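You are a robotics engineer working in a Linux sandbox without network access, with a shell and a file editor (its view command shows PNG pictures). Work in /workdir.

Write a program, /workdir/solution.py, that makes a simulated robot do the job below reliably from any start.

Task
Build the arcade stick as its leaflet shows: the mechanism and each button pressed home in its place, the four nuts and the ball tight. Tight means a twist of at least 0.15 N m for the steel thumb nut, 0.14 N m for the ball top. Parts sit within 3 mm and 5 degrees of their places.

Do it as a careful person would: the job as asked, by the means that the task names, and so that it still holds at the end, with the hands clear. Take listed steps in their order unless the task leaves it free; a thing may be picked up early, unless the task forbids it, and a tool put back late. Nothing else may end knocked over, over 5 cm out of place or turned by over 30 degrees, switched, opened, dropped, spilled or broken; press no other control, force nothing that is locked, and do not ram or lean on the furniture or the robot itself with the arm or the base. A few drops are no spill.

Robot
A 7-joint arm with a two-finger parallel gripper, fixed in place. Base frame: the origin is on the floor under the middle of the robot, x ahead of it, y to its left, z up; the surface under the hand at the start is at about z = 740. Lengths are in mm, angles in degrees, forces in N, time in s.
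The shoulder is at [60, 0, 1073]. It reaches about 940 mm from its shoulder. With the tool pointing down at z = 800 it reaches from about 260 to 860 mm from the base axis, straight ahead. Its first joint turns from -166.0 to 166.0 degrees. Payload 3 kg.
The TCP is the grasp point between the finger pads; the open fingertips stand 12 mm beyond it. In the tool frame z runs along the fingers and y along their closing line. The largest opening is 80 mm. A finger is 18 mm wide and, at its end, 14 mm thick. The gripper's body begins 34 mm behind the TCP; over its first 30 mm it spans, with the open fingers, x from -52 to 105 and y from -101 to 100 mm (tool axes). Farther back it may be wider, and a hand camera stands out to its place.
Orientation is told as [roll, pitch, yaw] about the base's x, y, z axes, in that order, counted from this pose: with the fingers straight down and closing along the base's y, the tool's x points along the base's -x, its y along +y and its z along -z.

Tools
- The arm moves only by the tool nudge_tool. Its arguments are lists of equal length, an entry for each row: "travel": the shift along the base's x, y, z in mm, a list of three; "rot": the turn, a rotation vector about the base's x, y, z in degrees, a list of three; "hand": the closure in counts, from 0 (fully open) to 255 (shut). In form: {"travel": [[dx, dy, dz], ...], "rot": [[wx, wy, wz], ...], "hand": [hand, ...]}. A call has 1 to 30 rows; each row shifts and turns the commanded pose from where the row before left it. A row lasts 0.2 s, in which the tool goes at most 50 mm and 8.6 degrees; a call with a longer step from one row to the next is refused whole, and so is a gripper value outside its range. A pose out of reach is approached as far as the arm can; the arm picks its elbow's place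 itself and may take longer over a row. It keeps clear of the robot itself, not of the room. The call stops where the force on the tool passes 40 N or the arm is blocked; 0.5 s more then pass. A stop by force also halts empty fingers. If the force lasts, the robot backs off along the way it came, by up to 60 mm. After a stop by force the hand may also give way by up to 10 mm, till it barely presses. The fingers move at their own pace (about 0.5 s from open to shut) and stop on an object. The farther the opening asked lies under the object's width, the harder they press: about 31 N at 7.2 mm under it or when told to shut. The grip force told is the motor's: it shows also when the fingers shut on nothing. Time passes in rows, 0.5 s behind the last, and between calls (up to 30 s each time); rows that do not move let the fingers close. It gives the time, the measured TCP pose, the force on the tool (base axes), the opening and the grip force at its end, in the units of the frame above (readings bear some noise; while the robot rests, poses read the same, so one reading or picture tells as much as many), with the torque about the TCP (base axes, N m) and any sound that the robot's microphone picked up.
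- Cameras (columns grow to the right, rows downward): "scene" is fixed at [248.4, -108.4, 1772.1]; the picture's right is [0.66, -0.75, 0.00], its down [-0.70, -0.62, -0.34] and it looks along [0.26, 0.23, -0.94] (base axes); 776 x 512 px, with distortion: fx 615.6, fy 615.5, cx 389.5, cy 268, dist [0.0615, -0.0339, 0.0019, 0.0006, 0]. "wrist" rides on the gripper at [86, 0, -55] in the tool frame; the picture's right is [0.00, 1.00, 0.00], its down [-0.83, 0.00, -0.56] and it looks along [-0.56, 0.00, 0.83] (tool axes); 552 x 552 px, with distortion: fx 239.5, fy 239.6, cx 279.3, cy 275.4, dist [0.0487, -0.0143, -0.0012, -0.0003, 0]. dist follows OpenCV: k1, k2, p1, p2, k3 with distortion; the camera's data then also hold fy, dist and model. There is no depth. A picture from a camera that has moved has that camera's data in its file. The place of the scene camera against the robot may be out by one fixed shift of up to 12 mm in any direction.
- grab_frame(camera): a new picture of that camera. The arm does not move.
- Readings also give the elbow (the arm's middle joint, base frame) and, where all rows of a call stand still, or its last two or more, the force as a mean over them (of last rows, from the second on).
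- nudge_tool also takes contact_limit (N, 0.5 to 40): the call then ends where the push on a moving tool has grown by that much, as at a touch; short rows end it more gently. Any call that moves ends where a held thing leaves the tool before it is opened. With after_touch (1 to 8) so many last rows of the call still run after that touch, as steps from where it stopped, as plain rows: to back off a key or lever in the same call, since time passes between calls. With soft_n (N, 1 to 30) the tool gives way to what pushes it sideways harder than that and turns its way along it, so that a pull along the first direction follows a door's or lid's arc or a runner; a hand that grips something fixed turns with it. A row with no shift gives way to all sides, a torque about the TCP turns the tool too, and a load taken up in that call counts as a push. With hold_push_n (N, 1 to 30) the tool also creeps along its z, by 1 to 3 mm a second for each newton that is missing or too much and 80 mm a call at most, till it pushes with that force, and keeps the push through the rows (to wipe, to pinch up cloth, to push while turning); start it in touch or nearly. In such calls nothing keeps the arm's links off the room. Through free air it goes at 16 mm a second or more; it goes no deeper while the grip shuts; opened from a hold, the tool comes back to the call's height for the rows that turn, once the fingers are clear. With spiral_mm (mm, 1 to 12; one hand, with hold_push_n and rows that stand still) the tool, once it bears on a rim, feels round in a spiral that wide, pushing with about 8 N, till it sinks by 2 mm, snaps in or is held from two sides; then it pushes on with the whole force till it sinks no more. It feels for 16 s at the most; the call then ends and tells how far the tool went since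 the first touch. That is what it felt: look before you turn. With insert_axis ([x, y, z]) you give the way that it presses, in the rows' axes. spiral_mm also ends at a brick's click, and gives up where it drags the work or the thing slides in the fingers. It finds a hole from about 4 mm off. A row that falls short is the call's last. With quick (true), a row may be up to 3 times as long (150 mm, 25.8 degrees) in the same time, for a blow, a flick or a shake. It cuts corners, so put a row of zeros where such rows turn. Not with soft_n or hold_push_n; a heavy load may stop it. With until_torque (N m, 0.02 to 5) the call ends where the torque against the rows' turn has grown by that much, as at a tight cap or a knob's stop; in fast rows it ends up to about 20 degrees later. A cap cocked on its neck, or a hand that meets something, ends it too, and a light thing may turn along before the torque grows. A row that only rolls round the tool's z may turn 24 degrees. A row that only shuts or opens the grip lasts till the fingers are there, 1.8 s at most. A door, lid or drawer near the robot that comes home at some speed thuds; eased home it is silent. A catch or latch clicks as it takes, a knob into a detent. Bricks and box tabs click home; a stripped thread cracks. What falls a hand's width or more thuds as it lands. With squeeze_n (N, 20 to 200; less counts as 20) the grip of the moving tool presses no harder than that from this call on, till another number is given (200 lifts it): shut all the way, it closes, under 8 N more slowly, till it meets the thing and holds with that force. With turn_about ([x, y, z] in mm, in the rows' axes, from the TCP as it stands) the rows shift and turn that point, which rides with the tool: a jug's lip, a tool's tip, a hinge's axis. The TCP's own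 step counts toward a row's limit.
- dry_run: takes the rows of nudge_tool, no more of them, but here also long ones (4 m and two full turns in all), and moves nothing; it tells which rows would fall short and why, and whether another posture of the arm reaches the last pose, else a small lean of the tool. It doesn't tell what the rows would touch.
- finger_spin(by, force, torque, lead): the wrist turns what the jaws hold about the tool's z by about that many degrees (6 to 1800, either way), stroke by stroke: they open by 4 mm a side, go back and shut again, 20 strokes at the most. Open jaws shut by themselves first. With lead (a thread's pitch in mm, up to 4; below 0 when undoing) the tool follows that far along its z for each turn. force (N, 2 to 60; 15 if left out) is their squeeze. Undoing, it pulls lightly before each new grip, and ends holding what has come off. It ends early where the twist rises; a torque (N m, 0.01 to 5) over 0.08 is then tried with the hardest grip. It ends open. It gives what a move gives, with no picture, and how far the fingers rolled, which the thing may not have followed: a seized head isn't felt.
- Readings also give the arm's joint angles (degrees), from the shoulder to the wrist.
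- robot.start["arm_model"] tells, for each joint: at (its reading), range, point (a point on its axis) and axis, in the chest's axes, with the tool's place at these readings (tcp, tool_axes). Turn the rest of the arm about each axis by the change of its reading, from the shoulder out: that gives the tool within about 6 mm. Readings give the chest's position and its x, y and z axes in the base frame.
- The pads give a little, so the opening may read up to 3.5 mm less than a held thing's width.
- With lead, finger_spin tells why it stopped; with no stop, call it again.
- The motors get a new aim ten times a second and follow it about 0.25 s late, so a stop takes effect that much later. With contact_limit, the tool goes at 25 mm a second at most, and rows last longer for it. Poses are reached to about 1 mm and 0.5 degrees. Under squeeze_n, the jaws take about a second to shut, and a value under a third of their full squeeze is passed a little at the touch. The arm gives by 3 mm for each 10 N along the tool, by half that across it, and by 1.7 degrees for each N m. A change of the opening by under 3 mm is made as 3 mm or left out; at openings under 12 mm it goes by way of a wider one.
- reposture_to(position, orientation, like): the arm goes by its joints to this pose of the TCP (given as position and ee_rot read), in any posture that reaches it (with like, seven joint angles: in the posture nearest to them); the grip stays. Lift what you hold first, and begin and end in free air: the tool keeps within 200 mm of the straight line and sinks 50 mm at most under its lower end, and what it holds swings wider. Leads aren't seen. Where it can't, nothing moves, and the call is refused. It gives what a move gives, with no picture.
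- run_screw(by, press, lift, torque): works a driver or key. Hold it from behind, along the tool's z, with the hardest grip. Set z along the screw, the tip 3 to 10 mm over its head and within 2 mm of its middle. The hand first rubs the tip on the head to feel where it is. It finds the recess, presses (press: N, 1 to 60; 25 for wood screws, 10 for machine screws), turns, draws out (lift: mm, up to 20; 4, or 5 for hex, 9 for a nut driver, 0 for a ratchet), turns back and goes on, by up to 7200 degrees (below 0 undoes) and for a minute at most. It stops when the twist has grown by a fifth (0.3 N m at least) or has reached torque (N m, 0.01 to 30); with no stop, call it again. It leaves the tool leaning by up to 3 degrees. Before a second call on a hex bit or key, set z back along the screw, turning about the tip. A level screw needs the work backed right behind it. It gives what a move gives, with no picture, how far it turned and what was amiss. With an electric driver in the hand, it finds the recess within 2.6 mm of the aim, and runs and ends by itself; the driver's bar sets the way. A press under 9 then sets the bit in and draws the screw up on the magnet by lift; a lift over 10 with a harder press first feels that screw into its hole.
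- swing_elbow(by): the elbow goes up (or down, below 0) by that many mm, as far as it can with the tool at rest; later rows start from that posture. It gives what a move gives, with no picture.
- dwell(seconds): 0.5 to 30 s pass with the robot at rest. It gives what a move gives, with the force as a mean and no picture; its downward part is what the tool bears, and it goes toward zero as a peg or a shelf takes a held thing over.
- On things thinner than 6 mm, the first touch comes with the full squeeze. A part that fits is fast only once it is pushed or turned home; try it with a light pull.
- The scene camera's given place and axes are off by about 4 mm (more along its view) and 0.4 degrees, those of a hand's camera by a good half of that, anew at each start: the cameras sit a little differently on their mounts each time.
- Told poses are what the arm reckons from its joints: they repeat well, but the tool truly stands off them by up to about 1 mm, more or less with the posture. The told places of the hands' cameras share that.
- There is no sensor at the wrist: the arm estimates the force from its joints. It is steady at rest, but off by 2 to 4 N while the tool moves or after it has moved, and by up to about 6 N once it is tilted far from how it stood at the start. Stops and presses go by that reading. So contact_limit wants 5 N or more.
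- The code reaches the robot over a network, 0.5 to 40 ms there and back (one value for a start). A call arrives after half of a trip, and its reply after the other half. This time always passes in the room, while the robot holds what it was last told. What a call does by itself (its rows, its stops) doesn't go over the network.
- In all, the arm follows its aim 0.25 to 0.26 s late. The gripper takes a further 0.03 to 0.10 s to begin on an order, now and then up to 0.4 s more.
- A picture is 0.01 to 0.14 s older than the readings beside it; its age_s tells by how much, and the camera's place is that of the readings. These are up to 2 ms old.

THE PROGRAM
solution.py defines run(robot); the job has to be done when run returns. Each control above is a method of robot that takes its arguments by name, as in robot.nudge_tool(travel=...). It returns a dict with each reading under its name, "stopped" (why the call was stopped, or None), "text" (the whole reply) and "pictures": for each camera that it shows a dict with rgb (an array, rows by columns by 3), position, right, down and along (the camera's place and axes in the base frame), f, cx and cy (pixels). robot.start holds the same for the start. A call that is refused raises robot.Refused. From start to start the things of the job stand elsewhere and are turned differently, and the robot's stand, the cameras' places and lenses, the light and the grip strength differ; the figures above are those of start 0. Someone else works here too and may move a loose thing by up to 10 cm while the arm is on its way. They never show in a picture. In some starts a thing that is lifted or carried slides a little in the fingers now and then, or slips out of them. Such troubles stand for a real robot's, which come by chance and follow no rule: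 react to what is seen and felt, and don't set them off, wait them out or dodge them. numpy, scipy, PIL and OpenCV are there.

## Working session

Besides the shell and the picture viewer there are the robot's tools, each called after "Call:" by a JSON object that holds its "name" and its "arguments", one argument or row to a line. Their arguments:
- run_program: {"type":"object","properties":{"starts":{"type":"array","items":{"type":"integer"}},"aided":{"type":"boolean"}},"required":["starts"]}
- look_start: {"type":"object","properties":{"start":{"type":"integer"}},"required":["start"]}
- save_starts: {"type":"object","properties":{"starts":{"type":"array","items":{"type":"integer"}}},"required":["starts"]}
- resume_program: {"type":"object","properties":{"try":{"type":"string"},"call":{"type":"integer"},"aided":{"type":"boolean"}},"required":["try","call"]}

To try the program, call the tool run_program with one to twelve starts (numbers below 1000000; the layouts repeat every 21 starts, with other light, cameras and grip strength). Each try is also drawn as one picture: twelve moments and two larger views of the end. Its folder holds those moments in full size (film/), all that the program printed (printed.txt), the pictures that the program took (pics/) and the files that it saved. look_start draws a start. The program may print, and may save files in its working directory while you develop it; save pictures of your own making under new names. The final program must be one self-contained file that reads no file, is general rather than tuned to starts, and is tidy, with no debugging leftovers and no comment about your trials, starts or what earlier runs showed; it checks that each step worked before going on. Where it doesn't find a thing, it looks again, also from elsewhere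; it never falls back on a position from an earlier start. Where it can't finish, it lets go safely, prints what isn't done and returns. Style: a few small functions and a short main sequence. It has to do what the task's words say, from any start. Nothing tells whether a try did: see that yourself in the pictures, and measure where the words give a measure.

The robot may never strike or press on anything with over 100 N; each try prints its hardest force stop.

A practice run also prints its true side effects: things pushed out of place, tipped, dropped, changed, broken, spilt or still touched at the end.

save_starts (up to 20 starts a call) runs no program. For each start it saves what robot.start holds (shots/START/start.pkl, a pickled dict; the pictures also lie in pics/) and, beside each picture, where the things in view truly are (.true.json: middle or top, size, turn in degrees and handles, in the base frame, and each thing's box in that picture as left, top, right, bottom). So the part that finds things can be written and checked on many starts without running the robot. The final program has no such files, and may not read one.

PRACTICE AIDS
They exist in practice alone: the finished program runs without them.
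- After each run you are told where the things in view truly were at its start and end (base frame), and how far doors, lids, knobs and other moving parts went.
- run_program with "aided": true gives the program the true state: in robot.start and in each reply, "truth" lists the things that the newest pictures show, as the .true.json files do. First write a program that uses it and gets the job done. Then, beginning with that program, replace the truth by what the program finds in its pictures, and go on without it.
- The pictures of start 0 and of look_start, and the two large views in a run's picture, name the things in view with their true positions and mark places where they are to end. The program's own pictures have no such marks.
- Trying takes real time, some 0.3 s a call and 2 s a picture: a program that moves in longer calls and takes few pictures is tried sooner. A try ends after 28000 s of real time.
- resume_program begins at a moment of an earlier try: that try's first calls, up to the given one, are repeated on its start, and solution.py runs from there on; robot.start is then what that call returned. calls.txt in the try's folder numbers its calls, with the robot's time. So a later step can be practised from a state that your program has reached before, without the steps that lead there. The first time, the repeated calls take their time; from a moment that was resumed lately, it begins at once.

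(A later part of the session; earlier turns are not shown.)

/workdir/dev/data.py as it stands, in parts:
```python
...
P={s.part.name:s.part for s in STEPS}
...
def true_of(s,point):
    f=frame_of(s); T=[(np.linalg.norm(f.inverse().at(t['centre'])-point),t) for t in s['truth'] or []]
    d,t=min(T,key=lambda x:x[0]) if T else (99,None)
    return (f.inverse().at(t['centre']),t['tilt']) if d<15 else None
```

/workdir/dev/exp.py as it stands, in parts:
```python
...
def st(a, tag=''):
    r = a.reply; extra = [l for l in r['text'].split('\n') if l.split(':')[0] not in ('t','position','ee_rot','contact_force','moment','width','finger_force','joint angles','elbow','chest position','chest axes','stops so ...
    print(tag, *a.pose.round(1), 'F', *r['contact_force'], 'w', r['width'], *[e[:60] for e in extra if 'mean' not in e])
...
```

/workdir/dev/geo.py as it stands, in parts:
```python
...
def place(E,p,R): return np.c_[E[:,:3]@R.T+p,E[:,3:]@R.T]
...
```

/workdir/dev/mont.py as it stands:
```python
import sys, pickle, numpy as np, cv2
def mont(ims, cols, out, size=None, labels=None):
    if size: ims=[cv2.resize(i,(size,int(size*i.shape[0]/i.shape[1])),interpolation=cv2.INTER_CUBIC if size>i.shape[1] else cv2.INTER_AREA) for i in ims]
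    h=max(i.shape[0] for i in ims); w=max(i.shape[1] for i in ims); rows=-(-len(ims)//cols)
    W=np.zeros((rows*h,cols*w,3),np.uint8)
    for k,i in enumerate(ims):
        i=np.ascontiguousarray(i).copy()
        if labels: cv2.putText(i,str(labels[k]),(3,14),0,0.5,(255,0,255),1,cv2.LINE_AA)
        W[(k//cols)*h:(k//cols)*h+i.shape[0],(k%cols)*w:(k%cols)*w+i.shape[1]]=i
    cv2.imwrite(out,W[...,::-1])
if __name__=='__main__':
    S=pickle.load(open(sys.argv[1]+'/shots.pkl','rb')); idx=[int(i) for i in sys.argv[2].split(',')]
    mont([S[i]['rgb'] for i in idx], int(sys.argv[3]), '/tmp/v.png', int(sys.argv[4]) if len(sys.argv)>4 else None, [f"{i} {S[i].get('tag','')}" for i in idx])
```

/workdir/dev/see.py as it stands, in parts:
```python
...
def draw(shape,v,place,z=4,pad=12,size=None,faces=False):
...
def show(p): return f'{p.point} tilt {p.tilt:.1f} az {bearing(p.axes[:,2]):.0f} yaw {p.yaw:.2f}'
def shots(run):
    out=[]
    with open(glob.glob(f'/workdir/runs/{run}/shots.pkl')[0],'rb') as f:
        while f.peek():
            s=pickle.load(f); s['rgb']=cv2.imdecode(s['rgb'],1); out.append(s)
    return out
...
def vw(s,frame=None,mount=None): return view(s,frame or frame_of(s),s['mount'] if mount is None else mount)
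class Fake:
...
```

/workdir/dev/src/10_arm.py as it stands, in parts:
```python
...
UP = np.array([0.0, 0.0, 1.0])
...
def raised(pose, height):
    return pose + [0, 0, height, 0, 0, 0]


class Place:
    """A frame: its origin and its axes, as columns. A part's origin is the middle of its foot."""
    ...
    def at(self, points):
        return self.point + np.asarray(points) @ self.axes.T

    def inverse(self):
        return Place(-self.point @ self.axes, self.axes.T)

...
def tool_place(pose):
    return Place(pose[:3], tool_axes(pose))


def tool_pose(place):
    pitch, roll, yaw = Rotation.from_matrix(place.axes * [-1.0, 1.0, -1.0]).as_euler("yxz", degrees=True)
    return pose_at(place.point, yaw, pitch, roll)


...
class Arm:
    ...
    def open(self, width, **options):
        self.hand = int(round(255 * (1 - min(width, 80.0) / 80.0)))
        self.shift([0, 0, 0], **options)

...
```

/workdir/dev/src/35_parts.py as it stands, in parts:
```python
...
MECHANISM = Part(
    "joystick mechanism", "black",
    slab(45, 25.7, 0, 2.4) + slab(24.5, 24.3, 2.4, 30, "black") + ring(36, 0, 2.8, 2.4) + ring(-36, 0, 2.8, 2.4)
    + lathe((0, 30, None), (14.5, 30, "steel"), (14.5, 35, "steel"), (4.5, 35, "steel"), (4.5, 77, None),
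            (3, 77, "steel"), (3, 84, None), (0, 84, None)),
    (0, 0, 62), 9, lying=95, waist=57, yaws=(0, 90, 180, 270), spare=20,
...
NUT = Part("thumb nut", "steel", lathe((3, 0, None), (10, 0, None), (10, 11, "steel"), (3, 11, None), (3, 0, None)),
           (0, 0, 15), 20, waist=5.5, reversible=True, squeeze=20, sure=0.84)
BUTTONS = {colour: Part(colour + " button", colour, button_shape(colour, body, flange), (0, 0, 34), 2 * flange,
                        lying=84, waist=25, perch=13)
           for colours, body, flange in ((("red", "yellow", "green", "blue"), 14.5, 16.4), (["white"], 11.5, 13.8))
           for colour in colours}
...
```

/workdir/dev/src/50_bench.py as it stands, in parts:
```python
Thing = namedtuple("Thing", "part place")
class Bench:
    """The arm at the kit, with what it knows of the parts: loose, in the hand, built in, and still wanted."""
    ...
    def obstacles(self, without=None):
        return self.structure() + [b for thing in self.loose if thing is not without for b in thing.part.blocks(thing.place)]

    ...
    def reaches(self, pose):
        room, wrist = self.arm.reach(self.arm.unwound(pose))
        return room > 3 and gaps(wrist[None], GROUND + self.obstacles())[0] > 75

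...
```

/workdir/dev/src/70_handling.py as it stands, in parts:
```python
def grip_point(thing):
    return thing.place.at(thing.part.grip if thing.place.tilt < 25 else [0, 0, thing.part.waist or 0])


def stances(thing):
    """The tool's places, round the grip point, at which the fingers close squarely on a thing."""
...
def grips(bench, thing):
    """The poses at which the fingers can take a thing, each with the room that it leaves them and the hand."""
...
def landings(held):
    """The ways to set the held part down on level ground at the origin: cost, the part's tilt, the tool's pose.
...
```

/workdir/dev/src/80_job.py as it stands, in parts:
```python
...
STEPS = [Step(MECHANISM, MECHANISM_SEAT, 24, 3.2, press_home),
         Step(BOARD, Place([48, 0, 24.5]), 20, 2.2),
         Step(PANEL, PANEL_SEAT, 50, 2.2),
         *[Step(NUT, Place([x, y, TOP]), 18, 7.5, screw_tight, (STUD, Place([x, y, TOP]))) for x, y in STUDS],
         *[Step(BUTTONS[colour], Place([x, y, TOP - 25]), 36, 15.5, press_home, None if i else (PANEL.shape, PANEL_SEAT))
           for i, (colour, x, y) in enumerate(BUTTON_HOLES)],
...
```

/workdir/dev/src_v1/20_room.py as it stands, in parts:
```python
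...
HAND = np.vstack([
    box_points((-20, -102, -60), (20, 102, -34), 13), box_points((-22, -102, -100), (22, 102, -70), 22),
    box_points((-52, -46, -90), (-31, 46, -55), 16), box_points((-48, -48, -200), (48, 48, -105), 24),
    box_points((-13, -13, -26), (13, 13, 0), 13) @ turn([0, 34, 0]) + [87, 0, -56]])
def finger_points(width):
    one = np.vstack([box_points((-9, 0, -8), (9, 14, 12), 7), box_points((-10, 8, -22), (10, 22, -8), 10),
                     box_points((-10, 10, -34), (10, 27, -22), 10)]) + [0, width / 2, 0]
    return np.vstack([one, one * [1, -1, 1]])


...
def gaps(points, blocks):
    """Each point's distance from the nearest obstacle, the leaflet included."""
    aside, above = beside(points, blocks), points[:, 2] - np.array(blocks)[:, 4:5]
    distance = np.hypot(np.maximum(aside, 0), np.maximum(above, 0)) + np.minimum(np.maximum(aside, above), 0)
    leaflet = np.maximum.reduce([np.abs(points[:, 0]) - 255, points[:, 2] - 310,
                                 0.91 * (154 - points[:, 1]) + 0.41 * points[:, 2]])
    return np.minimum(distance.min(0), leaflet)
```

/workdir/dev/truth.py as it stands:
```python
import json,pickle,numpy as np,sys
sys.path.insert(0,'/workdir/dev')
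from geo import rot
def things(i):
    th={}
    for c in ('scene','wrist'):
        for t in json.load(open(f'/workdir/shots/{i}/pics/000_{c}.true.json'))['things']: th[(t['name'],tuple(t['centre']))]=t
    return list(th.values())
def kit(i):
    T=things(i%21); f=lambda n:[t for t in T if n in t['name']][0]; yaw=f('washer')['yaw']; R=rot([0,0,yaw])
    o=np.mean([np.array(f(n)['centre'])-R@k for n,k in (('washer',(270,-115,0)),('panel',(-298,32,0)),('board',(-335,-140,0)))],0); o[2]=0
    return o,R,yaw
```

```bash
cd /workdir && cat dev/src/80_job.py dev/src/99_dev.py dev/t.py dev/rec.py dev/see.py dev/data.py dev/ed.py dev/why.sh dev/build.sh; nproc; free -g
```

```text
def over_seat(bench, step):
    """Brings the held part over its seat, true to how it sits in the fingers; gives the tool's pose at the seat."""
    held, arm, blocks, options = bench.held, bench.arm, bench.obstacles(), []
    for angle in range(0, 360, 180 if held.part.yaws else 15) if held.part is not PANEL else [0]:
        seat = step.seat @ Place([0, 0, 0], turn(angle * UP))
        pose = arm.unwound(tool_pose(seat @ held.place.inverse()))
        room = min(15, gaps(tool_place(pose).at(HAND), blocks).min())
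        if bench.reaches(pose):
            options.append((0.05 * abs(pose[5] - arm.easy_yaw(pose)) + 12 * bench.mishaps_near(pose) - room, seat, pose))
    if not options:
        raise OutOfReach(f"the seat of the {held.part.name} is out of reach")
    _, seat, pose = min(options, key=lambda option: option[0])
    bench.travel(raised(pose_for(held, seat, pose), step.lead))
    if has_slid(bench) and held.part.waist:
        raise Failed(f"the {held.part.name} has slid in the fingers")
    pose = pose_for(bench.held, seat, arm.pose)
    arm.settle(raised(pose, step.lead), 0.3)
    return pose


def push(arm, force, **options):
    arm.rows(np.zeros((8, 3)), np.zeros((8, 3)), hold_push_n=force, **options)
    log('   push', arm.pose[:3], arm.reply['contact_force'], extra(arm))


def put_in(bench, step):
    """Lowers the held part into its seat, feeling round for the way in if it lands on something, and lets go."""
    arm, pose = bench.arm, over_seat(bench, step)
    for spiral in (2, 4, None):
        height = lower(bench, pose, 3.5 - step.short)
        log('   lowered', round(height, 1), arm.pose[:2] - pose[:2], arm.reply['contact_force'], arm.reply['stopped'] is not None)
        if height < step.short:
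            bench.placed = [Thing(step.part, Place(height * UP) @ step.seat)]
            release(bench)
            return
        if spiral:
            push(arm, 9, spiral_mm=spiral)
    bench.shunned.append(pose)
    raise Failed(f"the {step.part.name} did not go into its seat")


def press_home(bench, step):
    """Presses on the part's top with the shut fingers, till it is heard and felt to be home."""
    arm, home = bench.arm, step.seat.at([0, 0, step.part.height + 12])
    arm.shut()
    yaw = arm.pose[5] if np.linalg.norm((arm.pose[:3] - home)[:2]) < 10 else arm.easy_yaw(home)
    bench.travel(bench.free_above(pose_at(home, yaw), 5))
    arm.clip = None
    arm.shift((home[2] - 3 - arm.pose[2]) * UP, step=2.0, contact_limit=6)
    for force in (22, 30):
        if arm.clip != "snap":
            push(arm, force)
    height = arm.pose[2] - home[2]
    arm.shift(24 * UP, step=6.0)
    if abs(height) > (2.5 if arm.clip == "snap" else 0.9):
        raise Failed(f"the {step.part.name} did not go home")


def spin(bench, part, point, **options):
    """One spell of turning with the fingers round the point; tells why it ended."""
    arm = bench.arm
    arm.settle(pose_at(point, arm.pose[5]))
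    reason = arm.note(bench.robot.finger_spin(**options))["stopped"] or ""
    log('   spin', options['by'], arm.pose[:3], extra(arm))
    arm.open(part.width + part.spare, squeeze_n=200)
    if "nothing" in reason or arm.clip == "pop":
        raise Failed(f"the {part.name} did not stay on its thread")
    return reason


def screw_tight(bench, step):
    """Runs the part down its thread till the twist rises twice in a row, then tightens it with the hardest grip."""
    arm, part = bench.arm, step.part
    grip = np.r_[bench.placed[0].place.point[:2], step.seat.at(part.grip)[2]]
    pose = pose_at(grip + 3 * UP, arm.pose[5] if np.linalg.norm((arm.pose[:3] - grip)[:2]) < 10 else arm.easy_yaw(grip))
    poise(bench, part, pose)
    close_in(bench, pose)
    for _ in range(6):
        if all("rose" in spin(bench, part, pose[:3], by=by, force=15, torque=0.15, lead=1.0) for by in (1800, 400)):
            reason = spin(bench, part, grip, by=120, force=60, torque=0.3)
            if not reason or "rose" in reason:
                arm.shift((part.height - part.grip[2] + 22) * UP, step=6.0)
                return
    raise Failed(f"the {part.name} did not get tight")


# lead: the height over its seat from which a part is lowered; short: how far over it the fingers may let go;
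# mark: the shape and place of something on the case, by which to take aim first.
Step = namedtuple("Step", "part seat lead short fasten mark", defaults=[None, None])
MECHANISM_SEAT, PANEL_SEAT = Place([*STICK, FLOOR - 0.8], turn(90 * UP)), Place([0, 0, RIM])
STEPS = [Step(MECHANISM, MECHANISM_SEAT, 24, 3.2, press_home),
         Step(BOARD, Place([48, 0, 24.5]), 20, 2.2),
         Step(PANEL, PANEL_SEAT, 50, 2.2),
         *[Step(NUT, Place([x, y, TOP]), 18, 7.5, screw_tight, (STUD, Place([x, y, TOP]))) for x, y in STUDS],
         *[Step(BUTTONS[colour], Place([x, y, TOP - 25]), 36, 15.5, press_home, None if i else (PANEL.shape, PANEL_SEAT))
           for i, (colour, x, y) in enumerate(BUTTON_HOLES)],
         Step(SLEEVE, Place([*STICK, 55]), 58, 2.2, None, (MECHANISM.shape.above(52), MECHANISM_SEAT)),
         Step(WASHER, Place([*STICK, TOP]), 46, 7.5),
         Step(BALL, Place([*STICK, 96.5]), 18, 6.5, screw_tight)]


def at_seat(bench, step, skew=0):
    """The part as it shows at its seat, or None."""
    part, seat = step.part, step.seat
    shape = part.shape if PANEL in bench.wanted else part.shape.above(TOP - seat.point[2])
    views = bench.look_round(seat.at(part.middle), 70 + part.radius / 2 + part.height / 2, skew=skew)
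    fits = [fit(shape, views, Place(rise * UP) @ seat, (2, 2, 3, 3, 3, 3)) for rise in np.arange(0, step.short + 6, 4)]
    place, match, _ = max(fits, key=lambda result: result[1] - 0.005 * (result[0].point - seat.point)[2])
    log('  at seat', round(match, 2), place.point - seat.point, round(place.tilt, 1), round(wrap(place.yaw - seat.yaw), 1))
    return Thing(part, place) if match > 0.55 else None


def sits(thing, step, rise=3.0):
    """Whether the thing stands straight in its seat, or no more than so far over it."""
    if thing is None:
        return False
    offset = thing.place.at(step.part.middle) - step.seat.at(step.part.middle)
    return np.linalg.norm(offset[:2]) < 2.8 and offset[2] < rise and thing.place.tilt < 5


def free_hand(bench):
    """Backs off, and sets down what the hand still holds."""
    arm = bench.arm
    if not still_held(bench):
        bench.held = None
        arm.open(arm.width + 6, squeeze_n=200)
    if not arm.shift(25 * UP, step=4.0, contact_limit=15) and bench.held:
        bench.placed = [release(bench)]
    if bench.held:
        set_down(bench)


def keep_clipped(bench):
    """Presses the stick down again if the mechanism was heard to pop out of its clips."""
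    if bench.arm.clip == "pop":
        with suppress(Failed):
            press_home(bench, STEPS[-1] if any(thing.part is BALL for thing in bench.placed) else STEPS[0])


def recover(bench, step):
    """After a mishap: frees the hand, and finds out where the part has got to."""
    free_hand(bench)
    keep_clipped(bench)
    if bench.placed:
        thing = at_seat(bench, step, skew=45)
        bench.placed = [thing] if sits(thing, step, step.short + 3 if step.fasten else 3) else []
        bench.loose += [thing] if thing and not bench.placed else []
    if not bench.placed and len(bench.loose) < len(bench.wanted):
        take_stock(bench)


def build_in(bench, step):
    """Fetches a part, puts it in and fastens it; tries again till it is felt and seen to be home."""
    for attempt in range(7):
        try:
            if attempt:
                recover(bench, step)
            if not bench.placed:
                if step.mark:
                    follow_case(bench, *step.mark)
                fetch(bench, step.part)
                put_in(bench, step)
            if step.fasten:
                step.fasten(bench, step)
            keep_clipped(bench)
            if sits(at_seat(bench, step), step):
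                bench.built, bench.placed = bench.built + [Thing(step.part, step.seat)], []
                return bench.wanted.remove(step.part)
            log('  NOT HOME')
        except (Failed, bench.robot.Refused) as trouble:
            log('  TROUBLE', trouble, bench.arm.pose, extra(bench.arm), bench.arm.width)
            print(f"Trouble with the {step.part.name}: {trouble}.")
    raise Failed(f"the {step.part.name} could not be built in")


def run(robot):
    bench = Bench(robot)
    try:
        glimpse_kit(bench)
        measure_kit(bench)
        take_stock(bench)
        for step in STEPS:
            build_in(bench, step)
    except (Failed, robot.Refused) as trouble:
        print(f"Stopped: {trouble}. Not done: {', '.join(part.name for part in bench.wanted)}.")
    else:
        print("The arcade stick is built.")
    with suppress(Failed, robot.Refused):
        free_hand(bench)


FOUND = []
np.set_printoptions(precision=1, suppress=True, linewidth=170)
def show(p): return f'{p.point} T{p.tilt:.1f} az{bearing(p.axes[:,2]):.0f} yaw{p.yaw:.1f}'
def extra(a):
    return ' | '.join(l[:70] for l in a.reply['text'].split('\n') if l.split(':')[0] not in ('t','position','ee_rot','contact_force','moment','width','finger_force','joint angles','elbow','chest position','chest axes','stops so far') and not l.startswith('joints allow') and 'mean' not in l)
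def log(*a):
    with open('log.txt', 'a') as f: print(*a, file=f)
def note_held(bench, what, match, old, new):
    part, truth = bench.held.part, ''
    if getattr(bench.robot, 'truth', None):
        want = (bench.arm.table @ tool_place(bench.arm.pose) @ bench.held.place).at([0, 0, part.height / 2])
        t = min(bench.robot.truth, key=lambda t: np.linalg.norm(t['centre'] - want))
        if np.linalg.norm(t['centre'] - want) < 25:
            truth = f"true {(t['centre'] - want) @ bench.arm.frame @ tool_axes(bench.arm.pose)} T{t['tilt']}/{(tool_place(bench.arm.pose) @ bench.held.place).tilt:.0f}"
    log('   ' + what, round(match, 2), new.at(part.middle) - old.at(part.middle), np.degrees(Rotation.from_matrix(new.axes @ old.axes.T).as_rotvec()), 'w', bench.arm.width, truth)
def run(robot):
    import time, traceback
    robot = Recorder(robot); bench = robot.bench = Bench(robot); t0 = time.time(); k = -1
    try:
        robot.tag = 'kit'; glimpse_kit(bench); measure_kit(bench)
        log('kit', bench.arm.origin, round(bench.arm.angle, 2), np.round(bench.mount, 2).tolist())
        robot.tag = 'survey'; take_stock(bench)
        for k, step in enumerate(STEPS[:LAST]):
            log('step', k, step.part.name, 'call', robot.n, 't', bench.arm.reply['t'], 'wall', time.strftime('%H:%M:%S'), 'cpu', round(time.process_time())); robot.tag = f'{k}'
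            build_in(bench, step)
        log('DONE', robot.n, bench.arm.reply['t'], bench.arm.clip)
        free_hand(bench)
    except Exception as e:
        log('FAILED', traceback.format_exc(), bench.arm.pose, extra(bench.arm)); print('FAILED', k, e)
LAST = 18


import pickle
class Recorder:
    """dev only: keeps every wrist picture with the state in which it was taken"""
    def __init__(self, robot):
        self._robot, self.start, self.Refused, self.tag, self.n, self.bench, self.truth = robot, robot.start, robot.Refused, '', 0, None, None
    def __getattr__(self, name):
        call = getattr(self._robot, name)
        def run(**k):
            r = call(**k); self.n += 1
            if r.get('truth'): self.truth = r['truth']
            if self.bench and 'position' in r:
                a = self.bench.arm; opts = {n: v for n, v in k.items() if n not in ('travel', 'rot', 'hand', 'like', 'position', 'orientation')}
                with open('calls.log', 'a') as f: print(self.n, r['t'], name[:5], len(k.get('travel', [])), opts or '', (np.array(r['position']) - a.origin) @ a.frame, r['ee_rot'], 'w', r['width'], 'F', np.array(r['contact_force']) @ a.frame, 'M', r['moment'], (r['stopped'] or '')[:90], file=f)
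            if 'heard:' in r.get('text', ''): log('   ~', name, re.findall(r'heard:.*', r['text']))
            if name == 'grab_frame' and k['camera'] == 'wrist' and self.bench:
                a = self.bench.arm; pic = dict(r['pictures']['wrist'])
                pic['rgb'] = cv2.imencode('.png', pic['rgb'])[1]
                pic.update(tag=self.tag, call=self.n, pose=a.pose, width=a.width, origin=a.origin, angle=a.angle, truth=r.get('truth'), mount=self.bench.mount)
                B = self.bench; pic['held'] = B.held and (B.held.part.name, B.held.place.point, B.held.place.axes); pic['loose'] = [(t.part.name, t.place.point, t.place.axes) for t in B.loose]
                with open('shots.pkl', 'ab') as f: pickle.dump(pic, f)
            return r
        return run
"""offline helpers on top of the built sources"""
import glob,pickle,sys,time
sys.path.insert(0,'/workdir/dev')
for _f in sorted(glob.glob('/workdir/dev/src/*.py')): exec(compile(open(_f).read(),_f,'exec'))
from mont import mont
import truth as TR
np.set_printoptions(precision=2,suppress=True,linewidth=170)
def load(run): return pickle.load(open(glob.glob(f'/workdir/runs/{run}*/shots.pkl')[0],'rb'))
KIT0=Place([585,170,740],turn([0,0,-90]))
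def kitframe(i):
    o,R,yaw=TR.kit(i); return Place([o[0],o[1],740],R)
NOM=Place([86,0,-55],np.array([[0,1,0],[-.8266,0,-.5628],[-.5628,0,.8266]]).T)
def view(pic,frame=KIT0,mount=np.zeros(6)):
    if 'pose' in pic:
        tool=frame.inverse()@Place(pic['origin'],turn(pic['angle']*UP))@tool_place(pic['pose'])
    else:
        tool=View(pic,frame).camera@NOM.inverse()
    v=View(pic,frame,mount,(tool,pic.get('width',80))); v.tool=tool; v.rgb=pic['rgb']; return v
def draw(shape,v,place,z=4,pad=12,size=None,faces=False):
    e=shape.edges_from(v.eye(place),400); uv=v.project(place.at(e[:,:3])); ok=v.free[v.cells(uv)]>0
    g=uv[(uv>0).all(1)&(uv<v.size).all(1)]
    if not len(g): return v.rgb[::2,::2].copy()
    c=(g.min(0)+g.max(0))/2; h=(g.max(0)-g.min(0)).max()/2+pad
    if size: z=size/(2*h)
    M=np.array([[z,0,z*(h-c[0])],[0,z,z*(h-c[1])]]); im=cv2.warpAffine(v.rgb,M,(int(2*h*z+.5),)*2,flags=cv2.INTER_CUBIC)
    for p,o in zip(uv,ok): cv2.circle(im,tuple(np.round(((p-c+h)*z)*16).astype(int)),16,(255,0,255) if o else (0,255,255),-1,cv2.LINE_AA,4)
    return im
def show(p): return f'{p.point} tilt {p.tilt:.1f} az {bearing(p.axes[:,2]):.0f} yaw {p.yaw:.2f}'
def shots(run):
    out=[]
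    with open(glob.glob(f'/workdir/runs/{run}/shots.pkl')[0],'rb') as f:
        while f.peek():
            s=pickle.load(f); s['rgb']=cv2.imdecode(s['rgb'],1); out.append(s)
    return out
def frame_of(s): return Place(s['origin'],turn(s['angle']*UP))
def vw(s,frame=None,mount=None): return view(s,frame or frame_of(s),s['mount'] if mount is None else mount)
class Fake:
    def __init__(s,i): s.start=pickle.load(open(f'/workdir/shots/{i}/start.pkl','rb'))
def bench_at(i):
    b=Bench(Fake(i)); k=kitframe(i); b.arm.origin,b.arm.angle=k.point,k.yaw; return b
"""takes(run): for each grip: part, place, the shots that belong to it (exec after see.py)"""
P={s.part.name:s.part for s in STEPS}
def takes(run):
    S=shots(run); out=[]
    for i,s in enumerate(S):
        if s['held'] and not S[i-1]['held']:
            part=P[s['held'][0]]; c=[Place(p,a) for n,p,a in S[i-1]['loose'] if n==part.name]
            place=min(c,key=lambda p:np.linalg.norm(p.point-s['pose'][:3])); n=4 if part is BALL else 2
            j=i+1
            while j<len(S) and S[j]['held']: j+=1
            out.append(dict(run=run,part=part,place=place,exam=S[i-1-n:i-1],poised=S[i-1],taken=s,held=S[i+1:j],after=S[j:j+2]))
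    return out
def runs(n): return [d.split('/')[-1]+'/..' [:0] for d in sorted(glob.glob(f'/workdir/runs/{n}_start*'))]
def true_of(s,point):
    f=frame_of(s); T=[(np.linalg.norm(f.inverse().at(t['centre'])-point),t) for t in s['truth'] or []]
    d,t=min(T,key=lambda x:x[0]) if T else (99,None)
    return (f.inverse().at(t['centre']),t['tilt']) if d<15 else None
def sub(f, a, b):
    f='/workdir/dev/src/'+f; s=open(f).read(); assert s.count(a)==1, (f,a,s.count(a)); open(f,'w').write(s.replace(a,b))
def between(f, a, b, new):
    f='/workdir/dev/src/'+f; s=open(f).read(); i=s.index(a); j=s.index(b,i+1) if b else len(s); open(f,'w').write(s[:i]+new+s[j:])
#!/bin/bash
# usage: why.sh RUN  -> troubles of all starts of a run
cd /workdir; for d in runs/$1_start*; do echo "== $d $(grep '^step' $d/log.txt | tail -1 | cut -c1-80)"; grep -E '^step|TROUBLE|NOT HOME|missing \[.+\]|pop|crack|thud' $d/log.txt | awk '/^step/{s=$2;next}{print s": "$0}' | cut -c1-${2:-130} | awk '{k=$0; gsub(/[-0-9. ]+/,"",k); if(k!=p)print; p=k}' | head -${3:-12}; done
#!/bin/bash
# usage: build.sh [test file]  (a test file overrides run)
cd /workdir; cat dev/src/*.py > solution.py; for f in "$@"; do cat $f >> solution.py; done; python3 -m py_compile solution.py
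2
               total        used        free      shared  buff/cache   available
Mem:               3           0           3           0           0           3
Swap:              0           0           0
```

```bash
cd /workdir && cat > dev/state.py <<'EOF'
"""bench_of(run, index): the bench as it was at a shot (exec after see.py, data.py)"""
def bench_of(run, index=-1, S=None):
    S = S or shots(run); s = S[index]; i = int(run.split('start')[1]) % 21
    b = Bench(Fake(i)); b.arm.origin, b.arm.angle = s['origin'], s['angle']; b.mount = s['mount']
    k = int(s['tag']) if s['tag'].isdigit() else 0
    b.built = [Thing(st.part, st.seat) for st in STEPS[:k]]; b.wanted = [st.part for st in STEPS[k:]]
    b.loose = [Thing(P[n], Place(p, a)) for n, p, a in s['loose']]
    b.held = s['held'] and Thing(P[s['held'][0]], Place(*s['held'][1:]))
    return b
def log(*a): print(*a)
EOF
cat > /tmp/a.py <<'EOF'
exec(open('/workdir/dev/see.py').read()); exec(open('/workdir/dev/data.py').read()); exec(open('/workdir/dev/state.py').read())
for run,part in (('027_start2',MECHANISM),('027_start9',MECHANISM),('027_start13',NUT),('027_start15',BUTTONS['white']),('027_start17',NUT)):
    b=bench_of(run); print(run, b.arm.origin, b.arm.angle)
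    for t in b.loose:
        if t.part is part:
            G=list(grips(b,t)); n=sum(b.reaches(g[0]) and b.reaches(raised(g[0],70)) for g in G)
            L=sum(bool(landings(Thing(part,tool_place(g[0]).inverse()@t.place))) or g[2] for g in G)
            print('  ',t.part.name,show(t.place),'grips',len(G),'reach',n,'land',L)
            for o in b.loose:
                d=np.linalg.norm(o.place.at(o.part.middle)[:2]-grip_point(t)[:2])
                if o is not t and d<110: print('        near',o.part.name,round(d),show(o.place))
EOF
python3 /tmp/a.py
```

```text
027_start2 [634.23 221.04 740.  ] -89.99376168012556
   joystick mechanism [-165.18 -178.85   37.49] tilt 95.0 az 30 yaw 120.18 grips 0 reach 0 land 0
        near thumb nut 59 [ -61.37 -129.18   10.52] tilt 0.5 az -150 yaw -0.00
        near thumb nut 89 [ -27.28 -145.2    11.04] tilt 0.6 az -147 yaw -0.00
        near shaft sleeve 56 [ -64.38 -173.19   10.43] tilt 1.5 az 99 yaw -0.18
027_start9 [364.29 534.78 740.  ] -44.79138450872198
   joystick mechanism [-223.48 -151.05   37.46] tilt 95.0 az 86 yaw 175.55 grips 0 reach 0 land 0
        near thumb nut 108 [-113.17 -115.42   10.87] tilt 0.6 az -80 yaw 0.00
027_start13 [584.68 170.43 740.  ] -90.06562778973493
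   thumb nut [ -46.67 -144.74   11.71] tilt 0.9 az -99 yaw -0.00 grips 0 reach 0 land 0
        near thumb nut 37 [ -83.72 -144.53   10.7 ] tilt 0.0 az -147 yaw 0.00
        near thumb nut 61 [  10.17 -121.76   11.74] tilt 0.6 az -92 yaw -0.00
        near shaft sleeve 44 [ -59.47 -187.11   11.43] tilt 0.7 az 98 yaw -0.20
   thumb nut [ -83.72 -144.53   10.7 ] tilt 0.0 az -147 yaw 0.00 grips 0 reach 0 land 0
        near thumb nut 37 [ -46.67 -144.74   11.71] tilt 0.9 az -99 yaw -0.00
        near thumb nut 97 [  10.17 -121.76   11.74] tilt 0.6 az -92 yaw -0.00
        near shaft sleeve 49 [ -59.47 -187.11   11.43] tilt 0.7 az 98 yaw -0.20
   thumb nut [  10.17 -121.76   11.74] tilt 0.6 az -92 yaw -0.00 grips 7 reach 6 land 7
        near thumb nut 61 [ -46.67 -144.74   11.71] tilt 0.9 az -99 yaw -0.00
        near thumb nut 97 [ -83.72 -144.53   10.7 ] tilt 0.0 az -147 yaw 0.00
        near shaft sleeve 95 [ -59.47 -187.11   11.43] tilt 0.7 az 98 yaw -0.20
        near thumb nut 77 [  83.95 -144.69   11.63] tilt 0.5 az -80 yaw -0.00
   thumb nut [  83.95 -144.69   11.63] tilt 0.5 az -80 yaw -0.00 grips 27 reach 14 land 27
        near thumb nut 77 [  10.17 -121.76   11.74] tilt 0.6 az -92 yaw -0.00
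027_start15 [582.82 220.86 740.  ] -90.08743700169981
   white button [355.4  -50.8   21.38] tilt 84.0 az 14 yaw 15.62 grips 0 reach 0 land 0
        near ball top 68 [436.05 -83.1   10.28] tilt 0.1 az -110 yaw -0.04
        near white button 37 [387.8   -8.73  12.95] tilt 1.2 az -20 yaw -0.01
   white button [387.8   -8.73  12.95] tilt 1.2 az -20 yaw -0.01 grips 75 reach 69 land 75
        near ball top 88 [436.05 -83.1   10.28] tilt 0.1 az -110 yaw -0.04
        near white button 37 [355.4  -50.8   21.38] tilt 84.0 az 14 yaw 15.62
027_start17 [434.95 533.45 740.  ] -45.011550357794405
   thumb nut [147.02 -77.58  10.7 ] tilt 0.0 az 68 yaw -0.00 grips 0 reach 0 land 0
        near thumb nut 104 [  67.09 -143.4     7.4 ] tilt 0.5 az -30 yaw -0.00
   thumb nut [  67.09 -143.4     7.4 ] tilt 0.5 az -30 yaw -0.00 grips 23 reach 21 land 23
        near thumb nut 104 [147.02 -77.58  10.7 ] tilt 0.0 az 68 yaw -0.00
        near thumb nut 58 [  17.81 -123.42   20.18] tilt 91.5 az 88 yaw -91.75
   thumb nut [  17.81 -123.42   20.18] tilt 91.5 az 88 yaw -91.75 grips 59 reach 43 land 59
        near thumb nut 55 [  67.09 -143.4     7.4 ] tilt 0.5 az -30 yaw -0.00
```

```bash
cd /workdir && cat > /tmp/a.py <<'EOF'
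exec(open('/workdir/dev/see.py').read()); exec(open('/workdir/dev/data.py').read()); exec(open('/workdir/dev/state.py').read())
def why(b,thing,n=6):
    part, floors, others = thing.part, b.floors(), b.obstacles(thing)
    fingers, blocks = finger_points(part.width + part.spare), floors + others + part.blocks(thing.place)
    R=[]
    for tool, straight in stances(thing):
        rise = max(0.0, min(2.0, part.height - 2) - gaps(tool.at(fingers), floors).min())
        tool = Place(rise * UP) @ tool
        f=gaps(tool.at(fingers), others); h=gaps(tool.at(HAND), blocks)
        R.append((min(f.min(),h.min()-3), rise, f.min(), h.min(), tool_pose(tool), tool.at(fingers)[f.argmin()], tool.at(HAND)[h.argmin()], HAND[h.argmin()]))
    R=[r for r in R if r[1]<12]
    for r in sorted(R,key=lambda r:-r[0])[:n]:
        L=landings(Thing(part,tool_place(r[4]).inverse()@thing.place))
        print('     room %.1f rise %.1f f %.1f h %.1f'%r[:4], *[np.round(x) for x in r[4:]], b.reaches(r[4]), [(round(l[0]),l[1]) for l in L[:1]])
for run,part in (('027_start2',MECHANISM),('027_start9',MECHANISM),('027_start13',NUT),('027_start15',BUTTONS['white']),('027_start17',NUT)):
    b=bench_of(run); print(run)
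    for t in b.loose:
        if t.part is part and not list(grips(b,t)):
            print('  ',t.part.name,show(t.place)); why(b,t)
EOF
python3 /tmp/a.py
```

```text
027_start2
   joystick mechanism [-165.18 -178.85   37.49] tilt 95.0 az 30 yaw 120.18
     room 0.3 rise 0.0 f 17.7 h 3.3 [-116. -150.   33.    0.    0.   30.] [ -87. -181.   55.] [-106. -188.   67.] [ 10. -38. -34.] True [(57, 95)]
     room 0.3 rise 0.0 f 17.7 h 3.3 [-116. -150.   33.    0.    0. -150.] [ -87. -181.   55.] [-153. -127.   67.] [-20. -38. -34.] True [(57, 95)]
     room -1.0 rise 0.0 f 16.1 h 2.0 [-116. -150.   33.    0.    4.   30.] [ -85. -180.   54.] [-129.  -84.   65.] [-20.  64. -34.] True [(58, 95)]
     room -1.0 rise 0.0 f 16.1 h 2.0 [-116. -150.   33.    0.   -4. -150.] [ -85. -180.   54.] [-129.  -84.   65.] [ 20. -64. -34.] True [(58, 95)]
     room -1.2 rise 0.0 f 10.1 h 1.8 [-116. -150.   33.    8.   16.   30.] [ -79. -180.   51.] [-103. -193.   65.] [ 20. -38. -34.] True [(59, 95)]
     room -1.2 rise 0.0 f 19.0 h 1.8 [-116. -150.   33.    0.   -4.   30.] [ -90. -177.   41.] [-116. -195.   65.] [ 20. -38. -34.] True [(58, 95)]
027_start9
   joystick mechanism [-223.48 -151.05   37.46] tilt 95.0 az 86 yaw 175.55
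     room 0.1 rise 0.0 f 22.0 h 3.1 [-219.  -94.   32.    0.    0.   86.] [-255.  -82.   40.] [-182. -107.   66.] [ 10. -38. -34.] True [(57, 95)]
     room 0.1 rise 0.0 f 22.0 h 3.1 [-219.  -94.   32.    0.    0.  -94.] [-255.  -82.   40.] [-259. -111.   66.] [-20. -38. -34.] True [(57, 95)]
     room -1.0 rise 0.0 f 21.4 h 2.0 [-219.  -94.   32.    0.    4.   86.] [-255.  -81.   40.] [-116.  -80.   65.] [ -20. -102.  -34.] True [(58, 95)]
     room -1.0 rise 0.0 f 21.4 h 2.0 [-219.  -94.   32.    0.   -4.  -94.] [-255.  -81.   40.] [-128.  -79.   65.] [ 20.  89. -34.] True [(58, 95)]
     room -1.4 rise 0.0 f 22.6 h 1.6 [-219.  -94.   32.    0.   -4.   86.] [-255.  -82.   41.] [-183. -120.   65.] [ 20. -38. -34.] True [(58, 95)]
     room -1.4 rise 0.0 f 22.6 h 1.6 [-219.  -94.   32.    0.    4.  -94.] [-255.  -82.   41.] [-259. -114.   65.] [-20. -38. -34.] True [(58, 95)]
027_start13
   thumb nut [ -46.67 -144.74   11.71] tilt 0.9 az -99 yaw -0.00
     room -1.5 rise 1.1 f 2.5 h 1.5 [ -47. -145.   28.    0.  -33.   60.] [ -77. -137.   24.] [ -53. -182.   45.] [ 20. -13. -34.] True [(0, 0)]
     room -2.4 rise 0.0 f -2.4 h 15.4 [ -47. -145.   27.   -0.   -1.   90.] [ -77. -142.   15.] [-93. -94.  82.] [-52.  46. -55.] True [(-1, 0)]
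     room -2.4 rise 0.0 f -2.4 h 9.9 [ -47. -145.   27.    0.    1.  -90.] [ -77. -142.   15.] [-60. -48.  77.] [ 98. -13. -49.] True [(-1, 0)]
     room -2.5 rise 1.2 f -0.7 h 0.5 [ -47. -145.   28.   -1.  -33.  120.] [ -63. -186.   51.] [ -56. -181.   51.] [ 10.  26. -34.] False [(0, 0)]
     room -2.6 rise 1.0 f -2.6 h 2.1 [ -47. -145.   28.    0.  -33.   75.] [ -77. -142.   18.] [ -56. -179.   45.] [ 20.   0. -34.] True [(0, 0)]
     room -2.6 rise 0.8 f 2.4 h 0.4 [ -47. -145.   28.    0.  -25.   60.] [ -76. -135.   19.] [-133.  -91.   67.] [-20. 102. -34.] True [(0, 0)]
   thumb nut [ -83.72 -144.53   10.7 ] tilt 0.0 az -147 yaw 0.00
     room -0.5 rise 0.0 f -0.5 h 2.5 [ -84. -145.   26.    0.    0. -120.] [ -53. -152.   14.] [-129.  -95.   60.] [ 20. -64. -34.] True [(-1, 0)]
     room -0.5 rise 0.0 f -0.5 h 2.5 [ -84. -145.   26.   -0.   -0.   60.] [ -53. -152.   14.] [-129.  -95.   60.] [-20.  64. -34.] True [(-1, 0)]
     room -1.5 rise 1.9 f 1.3 h 1.5 [ -84. -145.   28.   -0.  -32.  120.] [ -54. -137.   24.] [  5. -94.  67.] [ -20. -102.  -34.] False [(0, 0)]
     room -2.3 rise 1.9 f -2.3 h 5.4 [ -84. -145.   28.   -0.  -32.  105.] [ -53. -141.   18.] [ -61. -182.   57.] [ 20. -13. -47.] False [(0, 0)]
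     room -2.4 rise 1.9 f -2.4 h 4.7 [ -84. -145.   28.   -0.  -32.   45.] [ -62. -183.   46.] [-139.  -91.   67.] [-20.  76. -34.] False [(0, 0)]
     room -2.5 rise 0.0 f -2.5 h 13.7 [ -84. -145.   26.   -0.   -0.   90.] [ -54. -148.   14.] [-114.  -93.   81.] [-52.  31. -55.] True [(-1, 0)]
027_start15
   white button [355.4  -50.8   21.38] tilt 84.0 az 14 yaw 15.62
     room -3.2 rise 10.6 f -3.2 h 8.2 [380. -45.  35.  16.   8.  16.] [380. -11.  44.] [419. -94.  50.] [-20. -51. -34.] True [(57, 84)]
     room -3.2 rise 10.6 f -3.2 h 8.2 [ 380.  -45.   35.  -16.   -8. -164.] [380. -11.  44.] [419. -94.  50.] [ 20.  51. -34.] True [(57, 84)]
     room -3.3 rise 11.0 f -3.3 h 6.2 [380. -45.  35.  16.  12.  16.] [379. -11.  44.] [420. -93.  49.] [-20. -51. -34.] True [(57, 84)]
     room -3.3 rise 11.0 f -3.3 h 6.2 [ 380.  -45.   35.  -16.  -12. -164.] [379. -11.  44.] [420. -93.  49.] [ 20.  51. -34.] True [(57, 84)]
     room -3.4 rise 10.1 f -3.4 h 10.3 [380. -45.  34.  16.   4.  16.] [379. -10.  38.] [417. -95.  51.] [-20. -51. -34.] True [(57, 84)]
     room -3.4 rise 10.1 f -3.4 h 10.3 [ 380.  -45.   34.  -16.   -4. -164.] [379. -10.  38.] [417. -95.  51.] [ 20.  51. -34.] True [(57, 84)]
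027_start17
   thumb nut [147.02 -77.58  10.7 ] tilt 0.0 az 68 yaw -0.00
     room -2.1 rise 4.1 f -2.1 h 6.9 [147. -78.  30.  -0.  24.  -0.] [134. -62.  22.] [143.  24.  69.] [ 20. 102. -34.] True [(-1, 0)]
     room -2.1 rise 4.1 f -2.1 h 6.9 [147. -78.  30.   0. -24. 180.] [134. -62.  22.] [143.  24.  69.] [ -20. -102.  -34.] True [(-1, 0)]
     room -2.4 rise 4.4 f -2.4 h 5.0 [147. -78.  30.  -0.  24. -15.] [130. -90.  23.] [139. -89.  69.] [ 20. -13. -34.] True [(-1, 0)]
     room -2.4 rise 4.4 f -2.4 h 5.0 [147. -78.  30.   0. -24. 165.] [130. -90.  23.] [139. -89.  69.] [-20.  13. -34.] True [(-1, 0)]
     room -3.0 rise 5.0 f -3.0 h 4.7 [147. -78.  31.   0. -32. 180.] [133. -62.  25.] [280. -65.  31.] [112. -13. -70.] True [(-1, 0)]
     room -3.0 rise 5.0 f -3.0 h 0.9 [147. -78.  31.   0. -32. 165.] [129. -89.  25.] [ 275. -112.   31.] [112.   0. -70.] True [(-1, 0)]
```

```bash
cd /workdir && for s in 1 12 17; do echo "=== $s"; grep -E '^step|TROUBLE|NOT HOME|SLID|missing \[.+\]|pop|crack|thud|FAILED' runs/027_start$s/log.txt | cut -c1-170 | awk '/^step/{s=$2" "$3" t"$(NF-4);next}{print s": "$0}' | head -30; done
```

```text
=== 1
1 encoder t171.8:   TROUBLE the encoder board has slipped out [48.1 -0.5 61.1  0.  -0.2 89.9]  0.0
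1 encoder t171.8: stock 16 missing ['encoder board']
1 encoder t171.8:   TROUBLE there is no way to take the encoder board [ 41.4   1.4 111.    0.1  -0.2  11.3]  6.1
1 encoder t171.8:   TROUBLE the encoder board is no longer there [ 50.7   1.4  63.7   0.8  -2.2 233.9]  27.9
1 encoder t171.8:   TROUBLE the fingers did not get round the part [49.   2.4 46.3 -2.9 -0.1 53.4] stopped in row 8: the force on the tool changed by as much as was aske 27.9
1 encoder t171.8:   TROUBLE there is no way to take the encoder board [ 50.6   0.7 109.7   0.1  -0.2 190.5]  34.0
1 encoder t171.8:   TROUBLE there is no way to take the encoder board [ 48.   11.2 111.4   0.   -0.2  10.7]  39.9
1 encoder t171.8:   TROUBLE there is no way to take the encoder board [ 47.3  12.  113.    0.1  -0.1 190.7]  46.0
1 encoder t171.8: FAILED Traceback (most recent call last):
=== 12
0 joystick t52.7:   TROUBLE a move was stopped: stopped in row 6: the held thing left the tool; the commanded pose is now the measured one [-199.9 -149.8  128.3    0.    34.1  180.2] stopp
2 control t254.9:   TROUBLE a move was stopped: stopped in row 4: the held thing left the tool; the commanded pose is now the measured one [-292.   -35.9  126.1   -0.2   -0.1  179.8] stopp
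5 thumb t1080.6:    held 0.50 SLID 0.73 [-1.9  0.3 10.5] [ -0.3 -16.3   0.3] w 19.2 true [ 0.7 -0.6  0.6] T0/0
13 white t2070.0:   TROUBLE a move was stopped: stopped in row 9: the held thing left the tool; the commanded pose is now the measured one [ 94.2  58.2 128.5  -0.1   0.  151.9] stopped in 
13 white t2070.0: stock 4 missing ['white button']
13 white t2070.0:    held 0.70 SLID 0.87 [ 0.5 -0.3 -0.6] [ 0.7 26.9 -1.2] w 25.9 
14 white t2295.5:   TROUBLE the fingers did not get round the part [394.7 -42.1  40.8  -7.8 -24.  -36.5] stopped in row 11: the force on the tool changed by as much as was ask 40.0
14 white t2295.5:   TROUBLE the fingers did not get round the part [394.7 -44.1  35.1  -0.1  47.9 142.5] stopped in row 11: the force on the tool changed by as much as was ask 39.7
14 white t2295.5:   TROUBLE the fingers did not get round the part [395.2 -42.6  40.7  -7.7 -23.7 -36.5] stopped in row 11: the force on the tool changed by as much as was ask 39.7
14 white t2295.5:   TROUBLE the fingers did not get round the part [394.7 -44.3  35.1  -0.1  47.9 142.5] stopped in row 10: the force on the tool changed by as much as was ask 39.7
14 white t2295.5:   TROUBLE the fingers did not get round the part [394.5 -43.4  40.9  -7.9 -24.2 -36.1] stopped in row 11: the force on the tool changed by as much as was ask 39.7
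14 white t2295.5:   TROUBLE the fingers did not get round the part [393.3 -43.7  36.2  -0.3  48.1 142.8] stopped in row 10: the force on the tool changed by as much as was ask 39.7
14 white t2295.5:   TROUBLE the fingers did not get round the part [394.7 -41.9  40.6  -7.9 -23.8 -36.5] stopped in row 11: the force on the tool changed by as much as was ask 39.7
14 white t2295.5: FAILED Traceback (most recent call last):
=== 17
0 joystick t53.0: stock 17 missing ['white button']
0 joystick t53.0: stock2 17 missing ['encoder board']
1 encoder t347.1:    held 0.65 SLID 0.81 [ 2.7 -0.6 -1.7] [-0.  -1.  -0.1] w 15.1 true [-0.8  0.1  0. ] T0/0
2 control t437.6:    held 0.51 SLID 0.78 [ 3.  -0.5 -1.6] [-0.1 -0.2  0.6] w 49.8 true [-0.5  0.1 -0.4] T0/0
4 thumb t732.5:   TROUBLE the thumb nut did not come up [ 111.7 -115.6   59.6    0.2  -24.4   90.1]  29.2
4 thumb t732.5:    held 0.50 SLID 0.66 [-3.8  0.4 10.7] [ -0.2 -15.3   0.2] w 19.3 true [-0.3  0.1 -0.6] T0/0
4 thumb t732.5:   TROUBLE the thumb nut did not stay on its thread [116.8 -69.7  85.5  -0.1   0.2 134.6]  31.9
4 thumb t732.5:   TROUBLE the thumb nut did not stay on its thread [116.4 -72.5  85.4  -0.1   0.1 100.8]  31.9
4 thumb t732.5:   TROUBLE there is no way to take the thumb nut [147.3 -78.   98.8  -0.1   0.2  82.7]  38.0
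4 thumb t732.5:   TROUBLE there is no way to take the thumb nut [147.2 -77.3 100.6  -0.3  -0.1  82.9]  44.1
4 thumb t732.5:   TROUBLE there is no way to take the thumb nut [147.1 -77.7  98.2  -0.1  -0.1  82.9]  50.0
4 thumb t732.5:   TROUBLE there is no way to take the thumb nut [146.6 -77.8 100.3  -0.2  -0.1  82.8]  56.1
4 thumb t732.5: FAILED Traceback (most recent call last):
```

```bash
cd /workdir && awk '/^step 14/{p=1} p' runs/027_start12/log.txt | head -20 | cut -c1-200; cat > /tmp/a.py <<'EOF'
exec(open('/workdir/dev/see.py').read()); exec(open('/workdir/dev/data.py').read()); exec(open('/workdir/dev/state.py').read())
S=shots('027_start12'); I=[i for i,s in enumerate(S) if s['tag']=='14']
ims=[]
for i in I[:6]:
    s=S[i]; v=vw(s); pl=[Place(p,a) for n,p,a in S[i+1]['loose'] if n=='white button'][0]
    print(i,s['pose'],show(pl), true_of(s,pl.at([0,0,17])))
    ims.append(draw(BUTTONS['white'].shape,v,pl,size=400,pad=45))
cv2.imwrite('/tmp/v.png',np.vstack([np.hstack([cv2.resize(i,(400,400)) for i in ims[:3]]),np.hstack([cv2.resize(i,(400,400)) for i in ims[3:6]])])[...,::-1])
print([t for t in S[I[0]]['truth'] if 'start' in t['name']])
EOF
python3 /tmp/a.py
```

```text
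step 14 white button call 813 t 2295.5 wall 21:26:00 cpu 105
  examine white button 0.9 2 [414.1 -58.1  22.2] T84.9 az143 yaw141.6 [-0.2  0.1 -0.5]
  take white button [414.  -57.9  21.4] T84.0 az143 yaw142.1 [394.2 -42.9  32.7  -8.  -23.9 -36.3]
   poised 0.83 1
  TROUBLE the fingers did not get round the part [394.7 -42.1  40.8  -7.8 -24.  -36.5] stopped in row 11: the force on the tool changed by as much as was ask 40.0
  examine white button 0.91 2 [414.1 -58.5  22.8] T85.2 az142 yaw141.9 [ 0.1 -0.4  0.9]
  take white button [414.  -58.4  21.4] T84.0 az142 yaw142.1 [394.3 -43.2  28.8   0.   48.  142.4]
   poised 0.9 1
  TROUBLE the fingers did not get round the part [394.7 -44.1  35.1  -0.1  47.9 142.5] stopped in row 11: the force on the tool changed by as much as was ask 39.7
  examine white button 0.91 2 [413.8 -58.2  22.6] T85.1 az142 yaw141.8 [-0.2  0.2  0.7]
  take white button [413.8 -58.1  21.4] T84.0 az142 yaw142.1 [394.1 -43.   32.8  -8.  -23.9 -36.7]
   poised 0.83 1
  TROUBLE the fingers did not get round the part [395.2 -42.6  40.7  -7.7 -23.7 -36.5] stopped in row 11: the force on the tool changed by as much as was ask 39.7
  examine white button 0.9 2 [413.8 -58.3  22.9] T85.2 az143 yaw142.1 [-0.  -0.2  1. ]
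  take white button [413.8 -58.2  23.7] T84.0 az143 yaw142.3 [394.  -43.2  30.9   0.   48.  142.7]
   poised 0.9 1
  TROUBLE the fingers did not get round the part [394.7 -44.3  35.1  -0.1  47.9 142.5] stopped in row 10: the force on the tool changed by as much as was ask 39.7
  examine white button 0.89 2 [413.9 -58.4  22.2] T84.7 az143 yaw142.5 [-0.  -0.3 -1.7]
  take white button [413.8 -58.3  21.4] T84.0 az143 yaw142.5 [393.9 -43.4  33.2  -8.  -23.9 -36. ]
   poised 0.82 1
163 [395.38 -43.35  91.2   -0.3    0.1  151.46] [413.97 -58.45  22.28] tilt 83.7 az 141 yaw 140.93 None
164 [395.38 -43.77  90.8    0.    -0.1  -28.54] [414.02 -57.91  21.37] tilt 84.0 az 143 yaw 142.07 None
165 [394.03 -42.43  68.1   -8.05 -24.05 -36.42] [414.02 -57.91  21.37] tilt 84.0 az 143 yaw 142.07 None
166 [395.66 -43.63  90.     0.2    0.   -28.84] [414.02 -57.91  21.37] tilt 84.0 az 143 yaw 142.07 None
167 [395.24 -43.63  89.8    0.1   -0.1  151.56] [413.99 -58.42  21.37] tilt 84.0 az 142 yaw 142.08 None
168 [393.96 -43.64  64.     0.07  48.2  142.58] [413.99 -58.42  21.37] tilt 84.0 az 142 yaw 142.08 None
[]
```

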